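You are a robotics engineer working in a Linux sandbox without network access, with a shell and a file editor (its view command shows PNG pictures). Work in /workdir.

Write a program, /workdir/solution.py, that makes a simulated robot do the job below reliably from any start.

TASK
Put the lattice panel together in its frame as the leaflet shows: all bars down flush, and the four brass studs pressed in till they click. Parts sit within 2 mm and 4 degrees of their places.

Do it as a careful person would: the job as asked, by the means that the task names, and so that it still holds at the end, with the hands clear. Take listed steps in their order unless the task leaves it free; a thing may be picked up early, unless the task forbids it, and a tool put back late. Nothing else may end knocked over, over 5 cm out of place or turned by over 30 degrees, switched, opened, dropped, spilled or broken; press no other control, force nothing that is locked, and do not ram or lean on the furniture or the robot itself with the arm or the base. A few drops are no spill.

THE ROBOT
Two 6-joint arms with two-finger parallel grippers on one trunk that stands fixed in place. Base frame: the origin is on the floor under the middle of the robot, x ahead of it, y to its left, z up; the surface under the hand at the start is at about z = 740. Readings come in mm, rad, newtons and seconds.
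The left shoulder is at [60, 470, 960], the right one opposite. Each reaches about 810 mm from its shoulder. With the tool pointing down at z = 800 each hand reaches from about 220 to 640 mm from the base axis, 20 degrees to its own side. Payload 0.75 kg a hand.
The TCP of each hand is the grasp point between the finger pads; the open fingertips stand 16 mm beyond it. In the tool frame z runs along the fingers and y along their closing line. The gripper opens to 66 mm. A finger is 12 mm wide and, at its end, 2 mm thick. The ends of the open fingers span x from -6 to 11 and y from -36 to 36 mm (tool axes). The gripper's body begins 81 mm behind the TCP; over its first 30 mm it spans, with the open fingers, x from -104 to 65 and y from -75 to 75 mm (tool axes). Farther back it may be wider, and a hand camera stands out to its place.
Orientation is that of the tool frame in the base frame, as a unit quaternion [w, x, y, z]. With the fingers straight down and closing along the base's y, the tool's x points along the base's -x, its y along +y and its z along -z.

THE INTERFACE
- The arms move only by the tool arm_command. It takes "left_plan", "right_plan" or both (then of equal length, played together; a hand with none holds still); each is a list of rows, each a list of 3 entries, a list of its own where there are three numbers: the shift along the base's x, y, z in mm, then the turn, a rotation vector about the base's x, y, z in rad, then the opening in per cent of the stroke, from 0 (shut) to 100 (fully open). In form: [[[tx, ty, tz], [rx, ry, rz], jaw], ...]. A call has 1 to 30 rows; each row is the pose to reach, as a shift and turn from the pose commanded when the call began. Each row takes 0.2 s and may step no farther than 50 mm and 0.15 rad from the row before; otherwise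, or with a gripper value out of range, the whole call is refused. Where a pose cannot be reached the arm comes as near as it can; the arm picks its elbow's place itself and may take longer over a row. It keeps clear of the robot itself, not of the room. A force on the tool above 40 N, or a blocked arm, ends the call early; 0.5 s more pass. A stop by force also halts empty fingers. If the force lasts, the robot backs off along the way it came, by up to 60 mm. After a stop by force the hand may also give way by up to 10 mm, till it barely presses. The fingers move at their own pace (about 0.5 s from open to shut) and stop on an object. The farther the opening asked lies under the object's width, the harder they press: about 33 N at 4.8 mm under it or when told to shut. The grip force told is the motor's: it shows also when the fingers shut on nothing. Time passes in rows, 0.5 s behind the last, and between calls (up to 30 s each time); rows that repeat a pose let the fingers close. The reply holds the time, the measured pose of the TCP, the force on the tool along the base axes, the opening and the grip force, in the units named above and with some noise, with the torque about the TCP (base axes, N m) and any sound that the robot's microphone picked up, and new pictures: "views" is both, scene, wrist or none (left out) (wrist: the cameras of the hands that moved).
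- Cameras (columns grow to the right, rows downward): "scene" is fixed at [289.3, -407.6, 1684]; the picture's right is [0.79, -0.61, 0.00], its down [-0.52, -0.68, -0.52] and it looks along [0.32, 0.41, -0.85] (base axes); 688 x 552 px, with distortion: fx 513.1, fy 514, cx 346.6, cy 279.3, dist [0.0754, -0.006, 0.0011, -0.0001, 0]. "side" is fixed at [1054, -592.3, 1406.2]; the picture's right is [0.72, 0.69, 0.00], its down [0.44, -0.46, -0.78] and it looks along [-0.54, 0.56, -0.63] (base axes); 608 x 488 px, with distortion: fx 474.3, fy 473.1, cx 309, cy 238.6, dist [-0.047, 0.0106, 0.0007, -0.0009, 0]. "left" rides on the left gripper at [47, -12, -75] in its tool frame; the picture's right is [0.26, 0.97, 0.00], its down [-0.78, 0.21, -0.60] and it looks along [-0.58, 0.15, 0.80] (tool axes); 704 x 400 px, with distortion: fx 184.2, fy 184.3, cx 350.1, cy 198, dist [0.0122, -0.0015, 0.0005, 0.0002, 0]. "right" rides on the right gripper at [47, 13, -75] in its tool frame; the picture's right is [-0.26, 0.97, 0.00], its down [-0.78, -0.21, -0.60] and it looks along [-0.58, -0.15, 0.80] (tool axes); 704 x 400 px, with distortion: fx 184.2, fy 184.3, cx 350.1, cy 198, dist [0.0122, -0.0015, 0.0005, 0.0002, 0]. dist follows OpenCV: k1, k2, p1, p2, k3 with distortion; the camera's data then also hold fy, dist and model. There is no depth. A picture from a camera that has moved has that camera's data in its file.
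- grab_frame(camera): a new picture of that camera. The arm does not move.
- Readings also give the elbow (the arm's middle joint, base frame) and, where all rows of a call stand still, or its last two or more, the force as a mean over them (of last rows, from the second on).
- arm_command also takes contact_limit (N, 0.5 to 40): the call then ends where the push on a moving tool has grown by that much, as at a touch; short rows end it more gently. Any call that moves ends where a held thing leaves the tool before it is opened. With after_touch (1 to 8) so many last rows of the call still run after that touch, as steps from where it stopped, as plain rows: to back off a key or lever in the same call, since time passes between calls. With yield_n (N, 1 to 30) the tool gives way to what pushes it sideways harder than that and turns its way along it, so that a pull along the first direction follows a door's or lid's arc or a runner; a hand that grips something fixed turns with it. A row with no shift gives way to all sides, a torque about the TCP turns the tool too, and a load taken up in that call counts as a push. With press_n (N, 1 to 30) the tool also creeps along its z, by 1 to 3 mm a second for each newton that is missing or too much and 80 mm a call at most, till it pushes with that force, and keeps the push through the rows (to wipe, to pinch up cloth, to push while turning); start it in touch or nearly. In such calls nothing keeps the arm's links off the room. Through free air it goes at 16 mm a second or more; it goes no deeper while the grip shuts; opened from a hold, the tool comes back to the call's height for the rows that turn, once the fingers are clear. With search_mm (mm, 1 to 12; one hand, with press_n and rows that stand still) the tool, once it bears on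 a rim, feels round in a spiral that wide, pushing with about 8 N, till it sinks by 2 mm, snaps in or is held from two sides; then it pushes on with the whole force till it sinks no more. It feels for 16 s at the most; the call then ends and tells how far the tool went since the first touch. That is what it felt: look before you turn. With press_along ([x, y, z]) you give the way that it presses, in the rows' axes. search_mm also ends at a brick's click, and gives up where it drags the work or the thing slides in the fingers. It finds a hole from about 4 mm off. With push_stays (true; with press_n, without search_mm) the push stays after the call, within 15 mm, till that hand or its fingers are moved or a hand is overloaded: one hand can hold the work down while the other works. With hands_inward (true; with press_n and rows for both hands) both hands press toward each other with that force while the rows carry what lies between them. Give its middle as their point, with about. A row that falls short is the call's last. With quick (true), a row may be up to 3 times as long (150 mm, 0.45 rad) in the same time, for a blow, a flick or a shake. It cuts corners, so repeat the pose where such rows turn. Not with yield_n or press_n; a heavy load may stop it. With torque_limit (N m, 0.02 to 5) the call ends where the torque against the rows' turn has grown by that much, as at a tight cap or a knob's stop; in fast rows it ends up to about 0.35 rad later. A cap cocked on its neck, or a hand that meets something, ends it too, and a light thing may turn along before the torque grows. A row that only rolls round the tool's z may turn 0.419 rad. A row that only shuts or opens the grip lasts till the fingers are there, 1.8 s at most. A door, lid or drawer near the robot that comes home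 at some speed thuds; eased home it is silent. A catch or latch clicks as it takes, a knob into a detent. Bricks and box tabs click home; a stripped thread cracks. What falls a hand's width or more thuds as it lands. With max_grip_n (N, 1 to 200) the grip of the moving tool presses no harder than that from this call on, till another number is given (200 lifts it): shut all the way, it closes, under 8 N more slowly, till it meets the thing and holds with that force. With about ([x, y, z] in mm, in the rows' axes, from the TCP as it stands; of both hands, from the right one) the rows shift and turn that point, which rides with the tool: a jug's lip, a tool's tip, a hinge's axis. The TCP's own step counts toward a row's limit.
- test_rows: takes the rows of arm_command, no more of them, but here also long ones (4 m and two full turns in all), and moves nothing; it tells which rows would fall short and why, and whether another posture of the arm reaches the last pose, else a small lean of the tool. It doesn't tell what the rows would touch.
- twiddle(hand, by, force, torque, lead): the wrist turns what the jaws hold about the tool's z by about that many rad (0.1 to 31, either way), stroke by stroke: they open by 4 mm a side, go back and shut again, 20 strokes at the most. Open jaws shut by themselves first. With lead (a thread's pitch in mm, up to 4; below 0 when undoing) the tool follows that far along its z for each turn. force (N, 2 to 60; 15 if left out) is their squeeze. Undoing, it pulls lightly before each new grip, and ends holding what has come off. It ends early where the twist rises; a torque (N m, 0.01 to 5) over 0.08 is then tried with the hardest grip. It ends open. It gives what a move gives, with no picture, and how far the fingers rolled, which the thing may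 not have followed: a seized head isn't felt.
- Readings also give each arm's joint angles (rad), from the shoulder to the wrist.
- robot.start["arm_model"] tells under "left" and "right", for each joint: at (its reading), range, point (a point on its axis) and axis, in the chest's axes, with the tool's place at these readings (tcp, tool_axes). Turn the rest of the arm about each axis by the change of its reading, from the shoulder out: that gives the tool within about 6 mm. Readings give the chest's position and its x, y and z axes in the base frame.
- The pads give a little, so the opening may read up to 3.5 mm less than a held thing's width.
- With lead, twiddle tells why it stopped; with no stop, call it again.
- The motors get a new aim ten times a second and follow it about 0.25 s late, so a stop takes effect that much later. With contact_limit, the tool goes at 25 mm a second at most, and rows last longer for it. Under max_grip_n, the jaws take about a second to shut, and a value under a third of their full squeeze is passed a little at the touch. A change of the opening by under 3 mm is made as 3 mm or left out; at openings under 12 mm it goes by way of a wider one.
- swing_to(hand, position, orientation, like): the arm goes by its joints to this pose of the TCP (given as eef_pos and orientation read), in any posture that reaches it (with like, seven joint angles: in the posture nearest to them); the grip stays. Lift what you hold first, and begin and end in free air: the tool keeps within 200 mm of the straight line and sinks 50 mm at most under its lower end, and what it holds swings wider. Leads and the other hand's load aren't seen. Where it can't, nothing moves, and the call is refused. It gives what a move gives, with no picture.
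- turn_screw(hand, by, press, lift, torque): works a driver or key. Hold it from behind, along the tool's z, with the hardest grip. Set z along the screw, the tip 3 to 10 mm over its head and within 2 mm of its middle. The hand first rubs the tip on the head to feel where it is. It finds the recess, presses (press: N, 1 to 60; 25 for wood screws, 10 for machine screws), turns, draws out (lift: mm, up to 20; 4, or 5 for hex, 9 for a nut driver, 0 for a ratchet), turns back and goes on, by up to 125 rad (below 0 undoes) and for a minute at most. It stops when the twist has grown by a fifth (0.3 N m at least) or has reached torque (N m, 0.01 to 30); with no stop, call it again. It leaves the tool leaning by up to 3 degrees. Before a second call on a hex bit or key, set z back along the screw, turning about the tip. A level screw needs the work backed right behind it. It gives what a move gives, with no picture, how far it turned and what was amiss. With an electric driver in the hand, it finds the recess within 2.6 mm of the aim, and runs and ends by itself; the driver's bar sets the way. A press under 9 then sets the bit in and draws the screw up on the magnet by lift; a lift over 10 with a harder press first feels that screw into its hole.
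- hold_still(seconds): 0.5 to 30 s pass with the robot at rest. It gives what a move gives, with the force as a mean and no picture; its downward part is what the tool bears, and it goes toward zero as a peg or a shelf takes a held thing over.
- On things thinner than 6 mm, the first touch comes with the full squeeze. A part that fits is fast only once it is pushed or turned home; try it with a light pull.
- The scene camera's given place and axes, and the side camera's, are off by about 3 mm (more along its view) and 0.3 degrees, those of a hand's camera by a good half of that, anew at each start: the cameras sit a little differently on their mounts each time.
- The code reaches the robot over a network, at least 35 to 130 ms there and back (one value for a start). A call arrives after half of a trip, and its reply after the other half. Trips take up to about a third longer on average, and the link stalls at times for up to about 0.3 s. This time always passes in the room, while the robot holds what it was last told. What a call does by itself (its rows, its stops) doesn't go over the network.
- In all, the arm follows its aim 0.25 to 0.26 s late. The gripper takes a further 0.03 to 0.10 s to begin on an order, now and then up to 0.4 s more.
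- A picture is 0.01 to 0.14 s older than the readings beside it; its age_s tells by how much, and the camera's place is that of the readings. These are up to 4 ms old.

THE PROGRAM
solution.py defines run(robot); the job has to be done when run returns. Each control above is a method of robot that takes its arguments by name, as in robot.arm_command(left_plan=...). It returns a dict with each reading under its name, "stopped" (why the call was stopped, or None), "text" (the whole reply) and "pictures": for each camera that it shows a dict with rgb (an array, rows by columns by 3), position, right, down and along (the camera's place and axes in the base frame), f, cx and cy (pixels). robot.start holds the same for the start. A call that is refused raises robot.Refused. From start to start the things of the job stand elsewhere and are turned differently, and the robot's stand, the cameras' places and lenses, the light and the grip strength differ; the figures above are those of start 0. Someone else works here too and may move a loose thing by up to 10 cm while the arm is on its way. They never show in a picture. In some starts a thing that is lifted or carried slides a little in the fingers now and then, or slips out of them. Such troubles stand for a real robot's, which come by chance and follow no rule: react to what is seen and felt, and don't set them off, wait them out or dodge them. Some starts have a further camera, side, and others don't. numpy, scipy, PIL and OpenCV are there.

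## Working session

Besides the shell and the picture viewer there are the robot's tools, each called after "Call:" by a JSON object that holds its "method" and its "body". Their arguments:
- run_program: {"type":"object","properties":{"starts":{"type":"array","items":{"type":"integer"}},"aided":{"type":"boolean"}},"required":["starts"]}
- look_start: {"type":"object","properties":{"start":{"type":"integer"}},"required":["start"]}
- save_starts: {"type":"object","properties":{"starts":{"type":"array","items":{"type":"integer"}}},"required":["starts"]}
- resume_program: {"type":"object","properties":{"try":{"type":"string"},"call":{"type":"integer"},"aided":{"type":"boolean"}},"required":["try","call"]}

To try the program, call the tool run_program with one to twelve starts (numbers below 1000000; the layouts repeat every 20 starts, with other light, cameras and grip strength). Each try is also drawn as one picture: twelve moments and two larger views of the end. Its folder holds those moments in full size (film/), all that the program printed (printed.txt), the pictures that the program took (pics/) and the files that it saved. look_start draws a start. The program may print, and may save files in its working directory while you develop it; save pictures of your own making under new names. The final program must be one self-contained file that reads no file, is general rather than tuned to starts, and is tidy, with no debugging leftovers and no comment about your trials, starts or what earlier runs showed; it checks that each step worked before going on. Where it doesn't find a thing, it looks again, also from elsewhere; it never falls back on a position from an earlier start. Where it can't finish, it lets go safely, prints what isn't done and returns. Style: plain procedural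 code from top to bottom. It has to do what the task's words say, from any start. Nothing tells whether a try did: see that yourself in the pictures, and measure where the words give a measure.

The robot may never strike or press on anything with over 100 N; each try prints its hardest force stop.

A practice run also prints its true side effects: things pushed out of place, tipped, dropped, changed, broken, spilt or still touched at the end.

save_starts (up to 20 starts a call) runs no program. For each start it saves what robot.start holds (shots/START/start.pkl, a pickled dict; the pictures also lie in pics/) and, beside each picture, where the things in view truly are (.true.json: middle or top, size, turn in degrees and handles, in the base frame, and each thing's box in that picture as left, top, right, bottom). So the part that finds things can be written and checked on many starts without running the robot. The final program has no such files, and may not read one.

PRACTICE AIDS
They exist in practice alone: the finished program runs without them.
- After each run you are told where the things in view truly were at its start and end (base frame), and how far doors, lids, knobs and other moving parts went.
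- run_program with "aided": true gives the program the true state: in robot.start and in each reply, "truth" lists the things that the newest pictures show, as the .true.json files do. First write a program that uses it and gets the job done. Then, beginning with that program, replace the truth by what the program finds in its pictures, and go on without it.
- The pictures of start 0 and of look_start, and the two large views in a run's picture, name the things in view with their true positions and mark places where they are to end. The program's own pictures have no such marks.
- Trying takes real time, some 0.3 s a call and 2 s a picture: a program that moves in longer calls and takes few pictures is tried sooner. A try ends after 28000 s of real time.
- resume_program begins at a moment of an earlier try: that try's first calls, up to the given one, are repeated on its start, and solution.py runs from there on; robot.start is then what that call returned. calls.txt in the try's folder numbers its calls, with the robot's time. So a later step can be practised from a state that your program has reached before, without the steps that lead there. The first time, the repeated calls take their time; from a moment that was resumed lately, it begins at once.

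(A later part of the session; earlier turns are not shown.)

```bash
cd /workdir; ls; wc -l src/*.py; cat src/00_head.py src/10_shapes.py src/20_vision.py
```

```text
an1.py
an10.py
an11.py
an12.py
an13.py
an14.py
an15.py
an16.py
an17.py
an2.py
an22.py
an23.py
an24.py
an25.py
an3.py
an4.py
an5.py
an6.py
an7.py
an8.py
an9.py
bak
crop.py
dev.py
devtail.py
exp1.py
exp10.py
exp11.py
exp12.py
exp13.py
exp2.py
exp20.py
exp21.py
exp3.py
exp4.py
exp5.py
exp6.py
exp7.py
exp8.py
exp9.py
kin.py
lib0.py
lib1.py
mk.sh
mont.py
ov.py
pics
runs
shots
solution.py
src
stair.npy
start0
summ.py
t1.py
t2.py
t3.py
t4.py
t5.py
t6.py
t7.py
   66 src/00_head.py
  103 src/10_shapes.py
  224 src/20_vision.py
  201 src/30_arms.py
   88 src/40_look.py
  186 src/50_plan.py
  131 src/55_find.py
  140 src/60_bars.py
   68 src/70_studs.py
   99 src/80_main.py
 1306 total
"""Assemble the lattice panel: long bars, short bars, then the four studs.

Lengths are in mm, angles in rad unless a name or comment says degrees. A pose is
a 4 x 4 matrix in the base frame.
"""
from itertools import product

import cv2
import numpy as np
from scipy.spatial import ConvexHull
from scipy.spatial.transform import Rotation

HANDS = ("left", "right")
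X, Y, UP = np.eye(3)


# ---------------------------------------------------------------- poses

def turn(vector):
    return Rotation.from_rotvec(vector).as_matrix()


def turn_vector(matrix):
    return Rotation.from_matrix(matrix).as_rotvec()


def pose_of(position, axes=np.eye(3)):
    pose = np.eye(4)
    pose[:3, :3], pose[:3, 3] = axes, position
    return pose


def flat_pose(x, y, z, yaw):
    return pose_of([x, y, z], turn(UP * yaw))


def inverse(pose):
    return pose_of(-pose[:3, :3].T @ pose[:3, 3], pose[:3, :3].T)


def apply(pose, points):
    return np.asarray(points, float) @ pose[:3, :3].T + pose[:3, 3]


def nudged(pose, step):
    """The pose shifted by step[:3] and turned about its own origin by step[3:]."""
    return pose_of(pose[:3, 3] + step[:3], turn(step[3:]) @ pose[:3, :3])


def raised(pose, height):
    return pose_of(pose[:3, 3] + UP * height, pose[:3, :3])


def difference(goal, pose):
    """The step that nudges pose onto goal."""
    return np.r_[goal[:3, 3] - pose[:3, 3], turn_vector(goal[:3, :3] @ pose[:3, :3].T)]


def yaw_of(pose):
    return np.arctan2(pose[1, 0], pose[0, 0])


def length(vector):
    return float(np.linalg.norm(vector))


# ---------------------------------------------------------------- the parts

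TABLE_Z = 740.0
PITCH = 42.0                    # from one bar of the lattice to the next
HEIGHT, WIDTH = 24.0, 14.0      # section of a bar
NOTCH, CHAMFER = 14.4, 1.5
RAIL, TENON = 26.0, 12.0
LONG_PLACES = PITCH * (np.arange(4) - 1.5)
SHORT_PLACES = PITCH * (np.arange(6) - 2.5)
INNER = np.array([140.0, 98.0])     # half the frame's opening
HEAD_RADIUS, HEAD_HEIGHT, PIN_RADIUS, PIN_LENGTH = 10.3, 14.0, 3.0, 14.0
PROUD = 2.0                     # how high a stud stands in its hole before it is pressed
HOLDER_HEIGHT, HOLDER_PLACES = 18.0, 52.0 * (np.arange(4) - 1.5)

# Brightness of an upturned face against the table's, and how far the colour leans to red.
LOOKS = {"table": (1.0, 0.0), "frame": (0.8, 0.3), "teak": (1.0, 0.38), "ash": (1.7, 0.2),
         "brass": (1.0, 0.65), "pine": (1.2, 0.3)}


def block(xs, ys, zs):
    return np.array([[x, y, z] for x in xs for y in ys for z in zs], float)


def tooth(x0, x1, ys, root, tip, chamfers=(CHAMFER, CHAMFER)):
    """A block between two notches; the edges of its tip that face them are chamfered."""
    back = np.sign(root - tip)
    outline = [(x0, root), (x1, root), (x0, tip + back * chamfers[0]), (x0 + chamfers[0], tip),
               (x1, tip + back * chamfers[1]), (x1 - chamfers[1], tip)]
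    return np.array([[x, y, z] for x, z in outline for y in ys], float)


def teeth(places, end, ys, root, tip, end_chamfer=0.0):
    starts, stops = np.r_[-end, places + NOTCH / 2], np.r_[places - NOTCH / 2, end]
    return [tooth(a, b, ys, root, tip, (end_chamfer if a == -end else CHAMFER, end_chamfer if b == end else CHAMFER))
            for a, b in zip(starts, stops)]


def lathe(outline, sides=20):
    angles = np.arange(sides) * 2 * np.pi / sides
    return np.array([[r * np.cos(a), r * np.sin(a), z] for r, z in outline for a in angles])


def shape_of(pieces, look, spacing=1.5):
    """A union of convex pieces: their planes for ray casting, and points along their edges."""
    planes, edges = [], []
    for corners in pieces:
        hull = ConvexHull(corners)
        planes.append(np.unique(hull.equations.round(6), axis=0))
        for i, neighbours in enumerate(hull.neighbors):
            for k, j in enumerate(neighbours):
                n, m = hull.equations[i, :3], hull.equations[j, :3]
                if i < j and n @ m < 0.9999:
                    a, b = corners[np.delete(hull.simplices[i], k)]
                    count = max(1, int(length(b - a) / spacing))
                    edges += [np.r_[a + (b - a) * (s + 0.5) / count, (b - a) / length(b - a), n, m, length(b - a) / count]
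                              for s in range(count)]
    most = max(len(p) for p in planes)
    edges = np.array(edges)
    return {"planes": np.array([np.resize(p, (most, 4)) for p in planes]), "look": look,
            "low": np.array([p.min(0) for p in pieces]), "high": np.array([p.max(0) for p in pieces]),
            "points": edges[:, :3], "tangents": edges[:, 3:6], "faces": edges[:, 6:12].reshape(-1, 2, 3),
            "spans": edges[:, 12], "lottery": np.arange(len(edges)) * 0.618034 % 1}


def frame_shape():
    """The frame's x runs along the long bars; its origin is at half its height."""
    pieces, h = [], HEIGHT / 2
    for axis, places in ((0, SHORT_PLACES), (1, LONG_PLACES)):
        along, out = INNER[axis], INNER[1 - axis]
        ends = (-along - RAIL * (axis == 0), along + RAIL * (axis == 0))
        rail = [block(ends, (out + TENON + 0.3, out + RAIL), (-h, h)), block(ends, (out, out + TENON + 0.3), (-h, 0))]
        rail += teeth(places, ends[1], (out, out + TENON + 0.3), 0, h)
        for side in (1, -1):
            pieces += [(p * [1, side, 1])[:, [axis, 1 - axis, 2]] for p in rail]
    return shape_of(pieces, "frame")


def long_bar_shape():
    ys, h = (-WIDTH / 2, WIDTH / 2), HEIGHT / 2
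    return shape_of([tooth(0.3 - INNER[0], INNER[0] - 0.3, ys, 0, -h)] + teeth(SHORT_PLACES, INNER[0] + TENON, ys, 0, h), "teak")


def short_bar_shape():
    ys, h, end = (-WIDTH / 2, WIDTH / 2), HEIGHT / 2, INNER[1] + TENON
    return shape_of([block((-end, end), ys, (0, h))] + teeth(LONG_PLACES, INNER[1] - 0.3, ys, 0, -h, CHAMFER), "ash")


def stud_shape():
    """The stud's origin is the middle of its head's underside."""
    head = lathe([(HEAD_RADIUS, 0)] + [(HEAD_RADIUS * r, HEAD_HEIGHT - 4.5 * r * r) for r in (1, 0.7, 0.25)])
    pin = lathe([(PIN_RADIUS, 0), (PIN_RADIUS, 2 - PIN_LENGTH), (PIN_RADIUS - 1, -PIN_LENGTH)])
    return shape_of([head, pin], "brass", 0.8)


SHAPES = {"frame": frame_shape(), "long": long_bar_shape(), "short": short_bar_shape(), "stud": stud_shape(),
          "holder": shape_of([block((-100, 100), (-18, 18), (-HOLDER_HEIGHT, 0))], "pine")}

# One shut finger in the tool's axes: blade, knuckle and root.
FINGER = [np.vstack([block((-4, 7), (0, 2), (17,)), block((-23, 22), (6, 26), (-52,))]),
          lathe([(12, 6), (12, 26)], 12)[:, [0, 2, 1]] + [15, 0, -47],
          block((-22, 20), (6, 25), (-50, -68, -81))]


# ---------------------------------------------------------------- cameras and model fitting

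def camera_of(picture):
    axes = np.array([picture["right"], picture["down"], picture["along"]], float).T
    rgb = cv2.GaussianBlur(picture["rgb"].astype(np.float32), (0, 0), 0.6)
    total = rgb.sum(2)
    grey = (np.ptp(rgb, axis=2) < 0.12 * total) & (total > 0.6 * np.percentile(total, 60)) & (rgb.max(2) < 245)
    table = np.median(rgb[grey], axis=0) if grey.sum() > 500 else np.full(3, 130.0)
    return {"pose": pose_of(picture["position"], Rotation.from_matrix(axes).as_matrix()),
            "focal": np.array([picture["f"], picture.get("fy", picture["f"])]),
            "centre": np.array([picture["cx"], picture["cy"]]), "dist": picture.get("dist", np.zeros(5)),
            "image": (rgb / table).astype(np.float32), "hidden": np.zeros(rgb.shape[:2], bool)}


def project(camera, points):
    """Pixels of points that are given in the camera's own axes."""
    depth = np.maximum(points[..., 2], 1e-3)
    x, y = np.clip(points[..., 0] / depth, -2.6, 2.6), np.clip(points[..., 1] / depth, -2.6, 2.6)
    k1, k2, p1, p2, k3 = camera["dist"]
    r2 = x * x + y * y
    radial = 1 + r2 * (k1 + r2 * (k2 + r2 * k3))
    u = x * radial + 2 * p1 * x * y + p2 * (r2 + 2 * x * x)
    v = y * radial + p1 * (r2 + 2 * y * y) + 2 * p2 * x * y
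    return np.stack([u, v], -1) * camera["focal"] + camera["centre"]


def in_view(camera, pixels):
    rows, columns = camera["hidden"].shape
    u, v = pixels[..., 0].round().astype(int), pixels[..., 1].round().astype(int)
    inside = (u > 2) & (u < columns - 3) & (v > 2) & (v < rows - 3)
    return inside & ~camera["hidden"][v.clip(0, rows - 1), u.clip(0, columns - 1)]


def hide(camera, points, margin):
    """Mark the outline of a convex thing as hiding what lies behind it."""
    points = apply(inverse(camera["pose"]), points)
    points = points[points[:, 2] > 3]
    if len(points) > 2:
        mask = np.zeros(camera["hidden"].shape, np.uint8)
        outline = cv2.convexHull(project(camera, points).round().astype(np.int32))
        cv2.fillConvexPoly(mask, outline, 1)
        cv2.polylines(mask, [outline], True, 1, 2 * margin)
        camera["hidden"] |= mask > 0


def hide_fingers(camera, tool, opening):
    for piece in FINGER:
        for side in (1, -1):
            hide(camera, apply(tool, (piece + [0, opening / 2, 0]) * [1, side, 1]), 4)


def sample(image, pixels):
    pixels = pixels.astype(np.float32)
    return cv2.remap(image, pixels[..., 0], pixels[..., 1], cv2.INTER_LINEAR, borderMode=cv2.BORDER_REPLICATE)


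def tone(rgb):
    """Log brightness and (weighted) redness of colours that are relative to the table's."""
    redness = (rgb[..., 0] - rgb[..., 2]) / (rgb[..., 0] + rgb[..., 2] + 0.08)
    return np.stack([np.log(rgb.mean(-1) + 0.04), 2.5 * redness], -1)


def cast(origin, rays, things):
    """For each ray: how far it gets, the thing it meets (-1: the table) and that face's normal."""
    far = np.where(rays[:, 2] < -1e-6, (TABLE_Z - origin[2]) / np.minimum(rays[:, 2], -1e-6), 1e6)
    met, normals = np.full(len(rays), -1), np.tile(UP, (len(rays), 1))
    for index, thing in enumerate(things):
        shape, axes = SHAPES[thing["kind"]], thing["pose"][:3, :3]
        start, way = apply(inverse(thing["pose"]), origin), rays @ axes + 1e-9
        a, b = (shape["low"].min(0) - start) / way, (shape["high"].max(0) - start) / way
        near = np.flatnonzero(np.minimum(a, b).max(1).clip(0) < np.maximum(a, b).min(1))
        a, b = (shape["low"] - start) / way[near, None], (shape["high"] - start) / way[near, None]
        ray, piece = np.nonzero(np.minimum(a, b).max(2).clip(0) < np.maximum(a, b).min(2))
        ray, planes = near[ray], shape["planes"][piece]
        slope = np.einsum("nkj,nj->nk", planes[..., :3], way[ray]) + 1e-12
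        crossing = -(planes[..., :3] @ start + planes[..., 3]) / slope
        entries = np.where(slope < 0, crossing, -np.inf)
        entry = entries.max(1)
        hit = np.flatnonzero((entry > 0) & (entry < np.where(slope > 0, crossing, np.inf).min(1)) & (entry < far[ray]))
        hit = hit[np.argsort(-entry[hit])]
        far[ray[hit]], met[ray[hit]] = entry[hit], index
        normals[ray[hit]] = planes[hit, entries[hit].argmax(1), :3] @ axes.T
    return far, met, normals


def expected_tone(things, met, normals):
    looks = np.array([LOOKS[SHAPES[t["kind"]]["look"]] for t in things] + [LOOKS["table"]])[met]
    shade = np.where(looks[:, 1] > 0.6, 0.9, 0.42 + 0.58 * normals[:, 2].clip(0) ** 1.5)
    return np.stack([np.log(looks[:, 0] * shade + 0.04), 2.5 * looks[:, 1]], -1)


def edge_points(camera, things, gap=4.0):
    """Points on the edges that the camera should see, with the change of tone across each."""
    eye, to_camera = camera["pose"][:3, 3], inverse(camera["pose"])
    found = [np.zeros((0, 9))]
    for index, thing in enumerate(things):
        if thing.get("unsure") or thing.get("backdrop"):
            continue
        shape, placed = SHAPES[thing["kind"]], to_camera @ thing["pose"]
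        points = apply(placed, shape["points"])
        facing = np.einsum("nkj,nj->nk", shape["faces"] @ placed[:3, :3].T, points) < 0
        crease = (shape["faces"][:, 0] * shape["faces"][:, 1]).sum(1) < 0.8
        keep = np.flatnonzero((points[:, 2] > 12) & ((facing[:, 0] != facing[:, 1]) | (facing[:, 0] & crease)))
        pixels = project(camera, points[keep])
        along = project(camera, points[keep] + 0.1 * shape["tangents"][keep] @ placed[:3, :3].T) - pixels
        size = np.linalg.norm(along, axis=1) + 1e-9
        ok = in_view(camera, pixels) & (shape["lottery"][keep] * gap < 10 * size * shape["spans"][keep])
        found.append(np.c_[np.full(len(keep), index), shape["points"][keep], points[keep], along[:, ::-1] * [-1, 1] / size[:, None]][ok])
    found = np.vstack(found)
    owner, points, across = found[:, 0].astype(int), found[:, 4:7], found[:, 7:9]
    aside = np.c_[across / camera["focal"], np.zeros(len(found))] * points[:, 2:]
    rays = np.vstack([points, points - aside, points + aside]) @ camera["pose"][:3, :3].T
    far, met, normals = cast(eye, rays, things)
    tones = expected_tone(things, met, normals).reshape(3, -1, 2)
    step, met = tones[2] - tones[1], met.reshape(3, -1)
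    unsure = np.array([bool(t.get("unsure")) for t in things] + [False])
    ok = (far[:len(found)] > 1 - 0.4 / np.linalg.norm(points, axis=1)) & (np.linalg.norm(step, axis=1) > 0.25)
    ok &= ((met[1] == owner) | (met[2] == owner)) & ~unsure[met[1]] & ~unsure[met[2]]
    return {"owner": owner[ok], "local": found[ok, 1:4], "across": across[ok], "step": step[ok], "tones": tones[1:, ok]}


def edge_profiles(camera, edges, pixels, reach):
    """How well each pixel across each edge point looks like that edge, and where its steepest spot is."""
    offsets = np.arange(-reach - 3, reach + 4)
    across = edges["across"][:, None]
    line = pixels[:, None] + offsets[None, :, None] * across
    rgb = sum(sample(camera["image"], line + k * across[..., ::-1] * [-1, 1]) for k in (-1, 0, 1)) / 3
    slope = np.linalg.norm(rgb[:, 2:] - rgb[:, :-2], axis=2)
    before, here, after = slope[:, 1:-3], slope[:, 2:-2], slope[:, 3:-1]
    tones = tone(rgb)
    change = (tones[:, 5:-1] + tones[:, 4:-2] - tones[:, 2:-4] - tones[:, 1:-5]) / 2
    size = np.linalg.norm(change, axis=2) + 1e-6
    wanted = np.linalg.norm(edges["step"], axis=1)[:, None]
    agreement = np.einsum("nsj,nj->ns", change, edges["step"]) / size / wanted
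    score = ((agreement - 0.3) / 0.5).clip(0, 1) * (size / (0.45 * wanted)).clip(0, 1) ** 2
    score *= (here >= before) & (here > after) & in_view(camera, line[:, 3:-3])
    exact = offsets[3:-3] + 0.5 * (after - before) / np.maximum(2 * here - before - after, 1e-6)
    return score, exact


def edge_pixels(camera, things, edges):
    poses = np.array([t["pose"] for t in things])[edges["owner"]]
    arms = np.einsum("nij,nj->ni", poses[:, :3, :3], edges["local"])
    points = apply(inverse(camera["pose"]), arms + poses[:, :3, 3])
    return project(camera, points), points, arms


def fit(camera, things, spread, reaches=(14, 10, 7, 5, 3, 2, 2)):
    """Move the camera and the things till their edges lie on the picture's.

    spread is a 6 x k matrix whose columns are the likely errors of the camera's pose; a thing's own
    "spread" is the same for it, and a thing that is "held" rides with the camera. Each thing gets
    "seen" (edge points in view) and "match" (the share of them that the picture bears out).
    """
    movers = [camera] + things
    bases = [spread] + [t.get("spread", np.zeros((6, 0))) for t in things]
    first = np.cumsum([0] + [b.shape[1] for b in bases])
    held = np.array([bool(t.get("held")) for t in things])
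    state, stiffness = np.zeros(first[-1]), np.eye(first[-1])
    for reach in reaches:
        edges = edge_points(camera, things, 4.0 if reach < 6 else 7.0)
        owner = edges["owner"]
        if len(owner) == 0:
            break
        start = edge_pixels(camera, things, edges)[0]
        score, exact = edge_profiles(camera, edges, start, reach + 1)
        for width in np.array([0.7, 0.5, 0.35, 0.3]) * reach:
            pixels, points, arms = edge_pixels(camera, things, edges)
            misses = exact - ((pixels - start) * edges["across"]).sum(1)[:, None]
            weights = score * np.exp(-0.5 * (misses / width) ** 2)
            rows, best = np.arange(len(owner)), weights.argmax(1)
            miss, weight = misses[rows, best], weights[rows, best] / (2.0 * width) ** 2
            pull = edges["across"] * camera["focal"] / points[:, 2:]
            pull = np.c_[pull, -(pull * points[:, :2]).sum(1) / points[:, 2]] @ camera["pose"][:3, :3].T
            rays = points @ camera["pose"][:3, :3].T
            jacobian = np.zeros((len(owner), first[-1]))
            jacobian[:, :first[1]] = -(np.c_[pull, np.cross(rays, pull)] * ~held[owner, None]) @ spread
            for index in range(len(things)):
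                mine = owner == index
                jacobian[mine, first[index + 1]:first[index + 2]] = np.c_[pull[mine], np.cross(arms[mine], pull[mine])] @ bases[index + 1]
            stiffness = jacobian.T @ (jacobian * weight[:, None]) + np.eye(first[-1])
            change = np.linalg.solve(stiffness, jacobian.T @ (weight * miss) - state)
            state += change
            before = inverse(camera["pose"])
            for mover, basis, a, b in zip(movers, bases, first, first[1:]):
                if mover.get("held"):
                    mover["pose"] = camera["pose"] @ before @ mover["pose"]
                mover["pose"] = nudged(mover["pose"], basis @ change[a:b])
    covariance = np.linalg.inv(stiffness)
    good = np.zeros(0, bool) if len(owner) == 0 else (np.abs(miss) < 1.0) & (score[rows, best] > 0.3)
    for index, (mover, basis, a, b) in enumerate(zip(movers, bases, first, first[1:])):
        mine = (owner == index - 1) if index else np.ones(len(owner), bool)
        mover["seen"], mover["match"] = int(mine.sum()), good[mine].sum() / max(mine.sum(), 1)
        mover["doubt"] = basis @ covariance[a:b, a:b] @ basis.T


def best_steps(camera, things, mover, spread, count=3):
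    """Nudges of the camera or of one thing, out of many within the spread, that suit the picture best."""
    edges = edge_points(camera, things, 6.0)
    mine = np.flatnonzero([mover is things[i] or (mover is camera and not things[i].get("held")) for i in edges["owner"]])
    if len(mine) < 8:
        return [np.zeros(6)]
    edges = {key: edges[key][mine[::1 + len(mine) // 260]] for key in ("owner", "local", "across", "step")}
    _, points, arms = edge_pixels(camera, things, edges)
    axes, dice = camera["pose"][:3, :3], np.random.default_rng(0)
    levers = points @ axes.T if mover is camera else arms
    tones, wanted = tone(camera["image"]), edges["step"] / (edges["step"] ** 2).sum(1)[:, None]
    tries = dice.normal(size=(2400, spread.shape[1]))
    for blur, scatter in ((2.5, 0.3), (2.0, 0.15), (1.3, 0.07), (1.0, 0.0)):
        steps = tries @ spread.T * (-1 if mover is camera else 1)
        moved = points + (steps[:, None, :3] + np.cross(steps[:, None, 3:], levers)) @ axes
        pixels, soft = project(camera, moved), cv2.GaussianBlur(tones, (0, 0), blur)
        change = sample(soft, pixels + 1.3 * blur * edges["across"]) - sample(soft, pixels - 1.3 * blur * edges["across"])
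        scores = np.where(in_view(camera, pixels), (change * wanted).sum(2).clip(-0.2, 0.6), 0.1).mean(1)
        tries = tries[np.argsort(0.002 * (tries ** 2).sum(1) - scores)]
        if scatter:
            tries = np.repeat(tries[:50], 20, axis=0) + scatter * dice.normal(size=(1000, spread.shape[1]))
    chosen = [tries[0]]
    for candidate in tries[:500]:
        if len(chosen) < count and min(length(candidate - c) for c in chosen) > 0.8:
            chosen.append(candidate)
    return [spread @ c for c in chosen]
```

```bash
cd /workdir; cat src/30_arms.py src/40_look.py
```

```text
# ---------------------------------------------------------------- the arms

STROKE = 66.0
TOUCH = np.zeros(3)             # the force of a move that may end against something
TIP = 17.0                      # from the TCP to the fingertips
FRICTION = np.array([5.0, 16.0, 8.5, 3.0, 2.5, 5.0]) * 1e-3    # how far an aim must lead its joint to move it
SAG = np.array([0.0, 4.6, 2.8, 8.0, 7.0, 0.0]) * 1e-5         # rad for each mm of lever
STIFFNESS = np.array([43.0, 265.0, 227.0, 10.4, 37.0, 10.4]) * 1e3     # N mm for each rad

# Likely errors of the readings: of each joint, then (shift and turn) of the shoulder's place, of the
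# camera on its mount, and what is left over at one spot. An arm's "errors" are learnt from its pictures.
ERROR_SIZES = np.r_[0.02, 0.012, 0.015, 0.05, 0.015, 0.05, 10.0, 10.0, 4.0, np.repeat([0.006, 2.0, 0.004, 0.5, 0.0025], 3)]


def arm_of(robot, hand):
    model, chest = robot.start["arm_model"][hand], np.array(robot.start["chest position"])
    used = np.flatnonzero(np.any(model["axis"], axis=1))
    axes = np.array(model["axis"])[used]
    arm = {"robot": robot, "hand": hand, "used": used,
           "at": np.array(model["at"])[used], "range": np.array(model["range"])[used],
           "axes": axes / np.linalg.norm(axes, axis=1)[:, None], "points": np.array(model["point"])[used] + chest,
           "tool": pose_of(model["tcp"] + chest, Rotation.from_matrix(np.transpose(model["tool_axes"])).as_matrix()),
           "good looks": 0, "opening": STROKE, "lag": np.zeros(6), "errors": np.zeros(24), "doubt": np.diag(ERROR_SIZES ** 2)}
    arm["forearm"] = length(arm["tool"][:3, 3] - arm["points"][4])
    take_reading(arm, robot.start)
    arm["mount"] = inverse(arm["read"]) @ camera_of(robot.start["pictures"][hand])["pose"]
    return arm


def forward(arm, joints):
    """The tool's pose by the arm's model, and each joint's axis and place."""
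    pose, axes, places = np.eye(4), np.zeros((6, 3)), np.zeros((6, 3))
    for i, spin in enumerate(turn(arm["axes"] * (joints - arm["at"])[:, None])):
        point = arm["points"][i]
        axes[i], places[i] = pose[:3, :3] @ arm["axes"][i], apply(pose, point)
        pose = pose @ pose_of(point - spin @ point, spin)
    return pose @ arm["tool"], axes, places


def jacobian_of(arm, joints):
    pose, axes, places = forward(arm, joints)
    return pose, np.vstack([np.cross(axes, pose[:3, 3] - places).T, axes.T])


def carried(offset):
    """Turns a nudge about one point into the same nudge about a point that lies offset from it."""
    matrix = np.eye(6)
    matrix[:3, 3:] = np.cross(np.eye(3), offset).T
    return matrix


def drift(arm, pose):
    return carried(pose[:3, 3] - arm["points"][1]) @ arm["errors"][6:12] + arm["errors"][18:]


def tool_pose(arm, joints=None):
    """Where the tool truly is at these readings (or at the latest)."""
    pose = forward(arm, (arm["joints"] if joints is None else joints) + arm["errors"][:6])[0]
    return nudged(pose, drift(arm, pose))


def solve(arm, goal):
    """The readings at which the tool is truly at the goal, elbow up; None if it is out of reach."""
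    pose = nudged(goal, -drift(arm, goal))
    shoulder, elbow, wrist = arm["points"][[1, 2, 4]]
    upper, lower = length(elbow - shoulder), length(wrist - elbow)
    ray = pose[:3, 3] - pose[:3, 2] * arm["forearm"] - shoulder
    if not 200 < length(ray) < upper + lower - 2:
        return None
    joints = arm["at"].copy()
    for sign, span in ((-1, wrist - shoulder), (1, ray)):
        reach = length(span)
        rise = np.arcsin(span[2] / reach) + np.arccos((upper ** 2 + reach ** 2 - lower ** 2) / (2 * upper * reach))
        bend = np.arccos((reach ** 2 - upper ** 2 - lower ** 2) / (2 * upper * lower))
        joints[:3] += sign * np.array([np.arctan2(span[1], span[0]) * arm["axes"][0, 2], -rise, bend])
    joints[3:] = 0
    rest = forward(arm, joints)[0][:3, :3].T @ pose[:3, :3]
    joints[3:] = np.arctan2(rest[1, 2], rest[0, 2]), np.arccos(rest[2, 2].clip(-1, 1)), np.arctan2(rest[2, 1], -rest[2, 0])
    joints[[3, 5]] *= arm["axes"][0, 2]
    reached, jacobian = jacobian_of(arm, joints)
    joints += np.linalg.solve(jacobian.T @ jacobian + 1e-4 * np.eye(6), jacobian.T @ difference(pose, reached)) - arm["errors"][:6]
    inside = np.all((joints > arm["range"][:, 0] + 0.04) & (joints < arm["range"][:, 1] - 0.04))
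    return joints if inside else None


def sag(arm, joints):
    """How far each joint comes to rest beyond its aim."""
    pose, axes, places = forward(arm, joints)
    weight_at = 0.75 * places[4] + 0.25 * pose[:3, 3]
    return -SAG * np.cross(axes, weight_at - places)[:, 2] + arm["lag"]


def effort(arm, joints, force):
    """How far the aims must lie beyond the joints for the fingertips to push with this force."""
    pose, axes, places = forward(arm, joints)
    return np.cross(axes, apply(pose, UP * TIP) - places) @ force / STIFFNESS


def take_reading(arm, reply):
    w, x, y, z = reply[arm["hand"] + "_orientation"]
    arm["read"] = pose_of(reply[arm["hand"] + "_eef_pos"], Rotation.from_quat([x, y, z, w]).as_matrix())
    joints = np.array(reply[arm["hand"] + "_joint angles"])[arm["used"]]
    pose, jacobian = jacobian_of(arm, joints)
    weights = np.array([3.0, 3.0, 3.0, 800.0, 800.0, 800.0])
    jacobian = jacobian * weights[:, None]
    arm["joints"] = joints + np.linalg.solve(jacobian.T @ jacobian + 1e6 * np.eye(6), jacobian.T @ (weights * difference(arm["read"], pose)))
    arm["gap"], arm["force"] = reply[arm["hand"] + "_opening"], np.array(reply[arm["hand"] + "_contact_force"])


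def take_control(arm):
    """Give the arm an aim that is known, where it stands: rows are told from the last aim."""
    arm["aim"] = arm["joints"] - sag(arm, arm["joints"])
    pose, like = forward(arm, arm["aim"])[0], np.zeros(7)
    like[arm["used"]] = arm["aim"]
    x, y, z, w = Rotation.from_matrix(pose[:3, :3]).as_quat()
    take_reading(arm, arm["robot"].swing_to(hand=arm["hand"], position=pose[:3, 3].tolist(), orientation=[w, x, y, z], like=like.tolist()))


def rows_between(arm, start, goal, speed):
    """Joint angles on the way from start to goal, no more than one row's step apart."""
    marks = [forward(arm, start + (goal - start) * share)[0] for share in (0, 0.5, 1)]
    step = 2 * np.max([np.abs(difference(a, b)) for a, b in zip(marks, marks[1:])], axis=0)
    count = int(np.ceil(max(length(step[:3]) / speed, length(step[3:]) / (0.003 * max(speed, 36)), 0.01)))
    return list(start + (goal - start) * np.arange(1, count + 1)[:, None] / count)


def send(arm, aims, opening=None):
    """Play joint aims, one a row. Tells whether they were played to the end."""
    aims = sum((rows_between(arm, a, b, 47) for a, b in zip([arm["aim"]] + aims, aims)), [])
    arm["opening"] = arm["opening"] if opening is None else opening
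    for first in range(0, len(aims), 30):
        start, part = forward(arm, arm["aim"])[0], aims[first:first + 30]
        steps = [difference(forward(arm, aim)[0], start) for aim in part]
        rows = [[step[:3].tolist(), step[3:].tolist(), 100 * arm["opening"] / STROKE] for step in steps]
        reply = arm["robot"].arm_command(**{arm["hand"] + "_plan": rows})
        take_reading(arm, reply)
        arm["aim"], arm["reply"] = part[-1].copy(), reply
        if reply["stopped"]:
            take_control(arm)
            return False
    return True


def drive(arm, path, speed=36.0, opening=None, force=None):
    """Take the joints along a path, leading each by its friction, and end with that lead taken off.

    A force is given where something may be touched. Moves in free air teach the arm its lag.
    """
    aims, here = [], arm["joints"]
    push = 0 if force is None else effort(arm, path[-1], force)
    for goal in path:
        lead = FRICTION * ((goal - here) / (0.25 * FRICTION)).clip(-1, 1)
        aims += [joints - sag(arm, joints) + lead + push for joints in rows_between(arm, here, goal, speed)]
        here = goal
    played = send(arm, aims + [aims[-1], here - sag(arm, here) + push], opening)
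    if played and force is None:
        arm["lag"] += 0.15 * (arm["joints"] - here).clip(-0.01, 0.01)
    return played


def path_between(arm, start, goal):
    """Joint angles that take the wrist along a straight line while the tool turns evenly; None if there are none."""
    wrists = [pose[:3, 3] - pose[:3, 2] * arm["forearm"] for pose in (start, goal)]
    spin = difference(goal, start)[3:]
    count = int(np.ceil(max(length(wrists[1] - wrists[0]) / 70, length(spin) / 0.22, 0.01)))
    path = []
    for share in np.arange(1, count + 1) / count:
        axes = turn(spin * share) @ start[:3, :3]
        path.append(solve(arm, pose_of(wrists[0] + (wrists[1] - wrists[0]) * share + axes[:, 2] * arm["forearm"], axes)))
        if path[-1] is None:
            return None
    return path


def path_through(arm, goals):
    path = [arm["joints"]]
    for start, goal in zip([tool_pose(arm)] + goals, goals):
        leg = path_between(arm, start, goal)
        if leg is None:
            return None
        path += leg
    return path[1:] if np.abs(np.diff(path, axis=0)).max() < 1.2 else None


def move(arm, *goals, **options):
    path = path_through(arm, list(goals))
    return path is not None and drive(arm, path, **options)


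def settle(arm, goal, place, limits, reach=0.0, **options):
    """Bring the tool to its goal, till the points reach away from place along its x are within limits along its axes."""
    ends, joints = apply(place, [[reach, 0, 0], [-reach, 0, 0]]), solve(arm, goal)
    for tries_left in range(5, -1, -1):
        miss = (apply(tool_pose(arm) @ inverse(goal), ends) - ends) @ place[:3, :3]
        if np.all(np.abs(miss) < limits) or joints is None or not tries_left:
            return np.all(np.abs(miss) < 2 * np.array(limits))
        drive(arm, [joints], **options)


def grip(arm, opening):
    return send(arm, [arm["aim"]] * 2, opening)


# ---------------------------------------------------------------- looking

def spread_in(axes, sizes):
    return (np.kron(np.eye(2), axes) * sizes)[:, np.flatnonzero(sizes)]


def spread_of(thing):
    """The ways in which a thing may lie off its believed pose."""
    if thing["state"] == "held":
        lever = -thing["pose"][:3, :3] @ thing["hold"]["pads"]
        return carried(lever) @ spread_in(tool_pose(thing["arm"])[:3, :3], (2, 0.3, 2, 0.003, 0.02, 0.003))
    sizes = {"fixed": (0, 0, 0, 0, 0, 0), "loose": (3, 3, 0, 0, 0, 0.015), "home": (0.4, 0.4, 0, 0, 0, 0.002)}
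    return spread_in(turn(UP * yaw_of(thing["pose"])), sizes[thing["state"]])


def squared(grip, hold):
    """A thing's pose in the tool's axes, once the pads have centred it and turned it flat to themselves."""
    across, pads = grip[:3, :3] @ hold["across"], apply(grip, hold["pads"]) * [1, 0, 1]
    spin = np.cross(across, [0, np.sign(across[1]), 0])
    axes = turn(spin * np.arcsin(length(spin)) / (length(spin) + 1e-12)) @ grip[:3, :3]
    return pose_of(pads - axes @ hold["pads"], axes)


def look(arm, things):
    """Take a picture with the arm's camera; learn from it where the arm and the things in view are."""
    camera = camera_of(arm["robot"].grab_frame(camera=arm["hand"])["pictures"][arm["hand"]])
    errors, doubt = arm["errors"], arm["doubt"]
    errors[18:], doubt[18:], doubt[:, 18:] = 0, 0, 0
    doubt[18:, 18:] = np.diag(ERROR_SIZES[18:] ** 2)
    tool = tool_pose(arm)
    camera["pose"] = expected = tool @ nudged(arm["mount"], errors[12:18])
    hide_fingers(camera, tool, arm["gap"])
    at_camera = carried(expected[:3, 3] - tool[:3, 3])
    effect = np.hstack([at_camera @ jacobian_of(arm, arm["joints"] + errors[:6])[1], carried(expected[:3, 3] - arm["points"][1]),
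                        np.kron(np.eye(2), tool[:3, :3]), at_camera])
    prior = effect @ doubt @ effect.T
    spread = np.linalg.cholesky(prior)
    for thing in things:
        thing["held"] = thing["state"] == "held"
        if thing["held"]:
            thing["pose"] = tool @ squared(thing["grip"], thing["hold"])
        thing.update(spread=spread_of(thing), seen=0, match=0.0)
    best = None
    for step in ([np.zeros(6)] if np.trace(prior[3:, 3:]) < 0.012 ** 2 else best_steps(camera, things, camera, spread)):
        trial = dict(camera, pose=nudged(expected, step)), [dict(thing) for thing in things]
        fit(*trial, spread, (10, 7, 5, 3, 2, 2))
        best = trial if best is None or trial[0]["match"] > best[0]["match"] else best
        if best[0]["match"] > 0.6:
            break
    camera, found = best
    if camera["match"] > 0.45:
        gain = doubt @ effect.T @ np.linalg.inv(prior)
        errors += gain @ difference(camera["pose"], expected)
        doubt += gain @ (camera["doubt"] - prior) @ gain.T
        arm["good looks"] += 1
    else:
        camera["pose"] = expected
    for thing, now in zip(things, found):
        thing.update(seen=now["seen"], match=now["match"])
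        if camera["match"] > 0.45 and now["seen"] > 15 and now["match"] > 0.45:
            thing["pose"] = now["pose"]
            if thing["held"]:
                thing["grip"] = inverse(tool_pose(arm)) @ now["pose"]
    return camera


def refit(camera, things, thing, guesses, spread, reaches=(7, 5, 3, 2, 2)):
    """A copy of the thing, fitted to the picture from the best of the guessed poses."""
    backdrop = [dict(other, backdrop=True, spread=np.zeros((6, 0)), held=False) for other in things if other is not thing]
    trials = [dict(thing, pose=guess, spread=spread, unsure=False, held=False) for guess in guesses]
    for trial in trials:
        fit(dict(camera), [trial] + backdrop, np.zeros((6, 0)), reaches)
    return max(trials, key=lambda trial: trial["match"] * trial["seen"] / (trial["seen"] + 20))


def make_sure(camera, things, part):
    """Search round a part's believed pose if the picture did not bear that out. Tells whether it is seen."""
    if part["match"] < 0.5 or camera["match"] <= 0.45:
        spread, alone = 2.5 * spread_of(part), [dict(thing, backdrop=thing is not part) for thing in things]
        steps = best_steps(camera, alone, next(thing for thing in alone if not thing["backdrop"]), spread)
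        found = refit(camera, things, part, [nudged(part["pose"], step) for step in steps], spread)
        if found["seen"] > 15 and found["match"] > max(0.5, part["match"] + 0.15):
            part.update(pose=found["pose"], seen=found["seen"], match=found["match"])
            if part["held"]:
                part["grip"] = inverse(tool_pose(part["arm"])) @ found["pose"]
    return part["seen"] > 15 and part["match"] > 0.45
```

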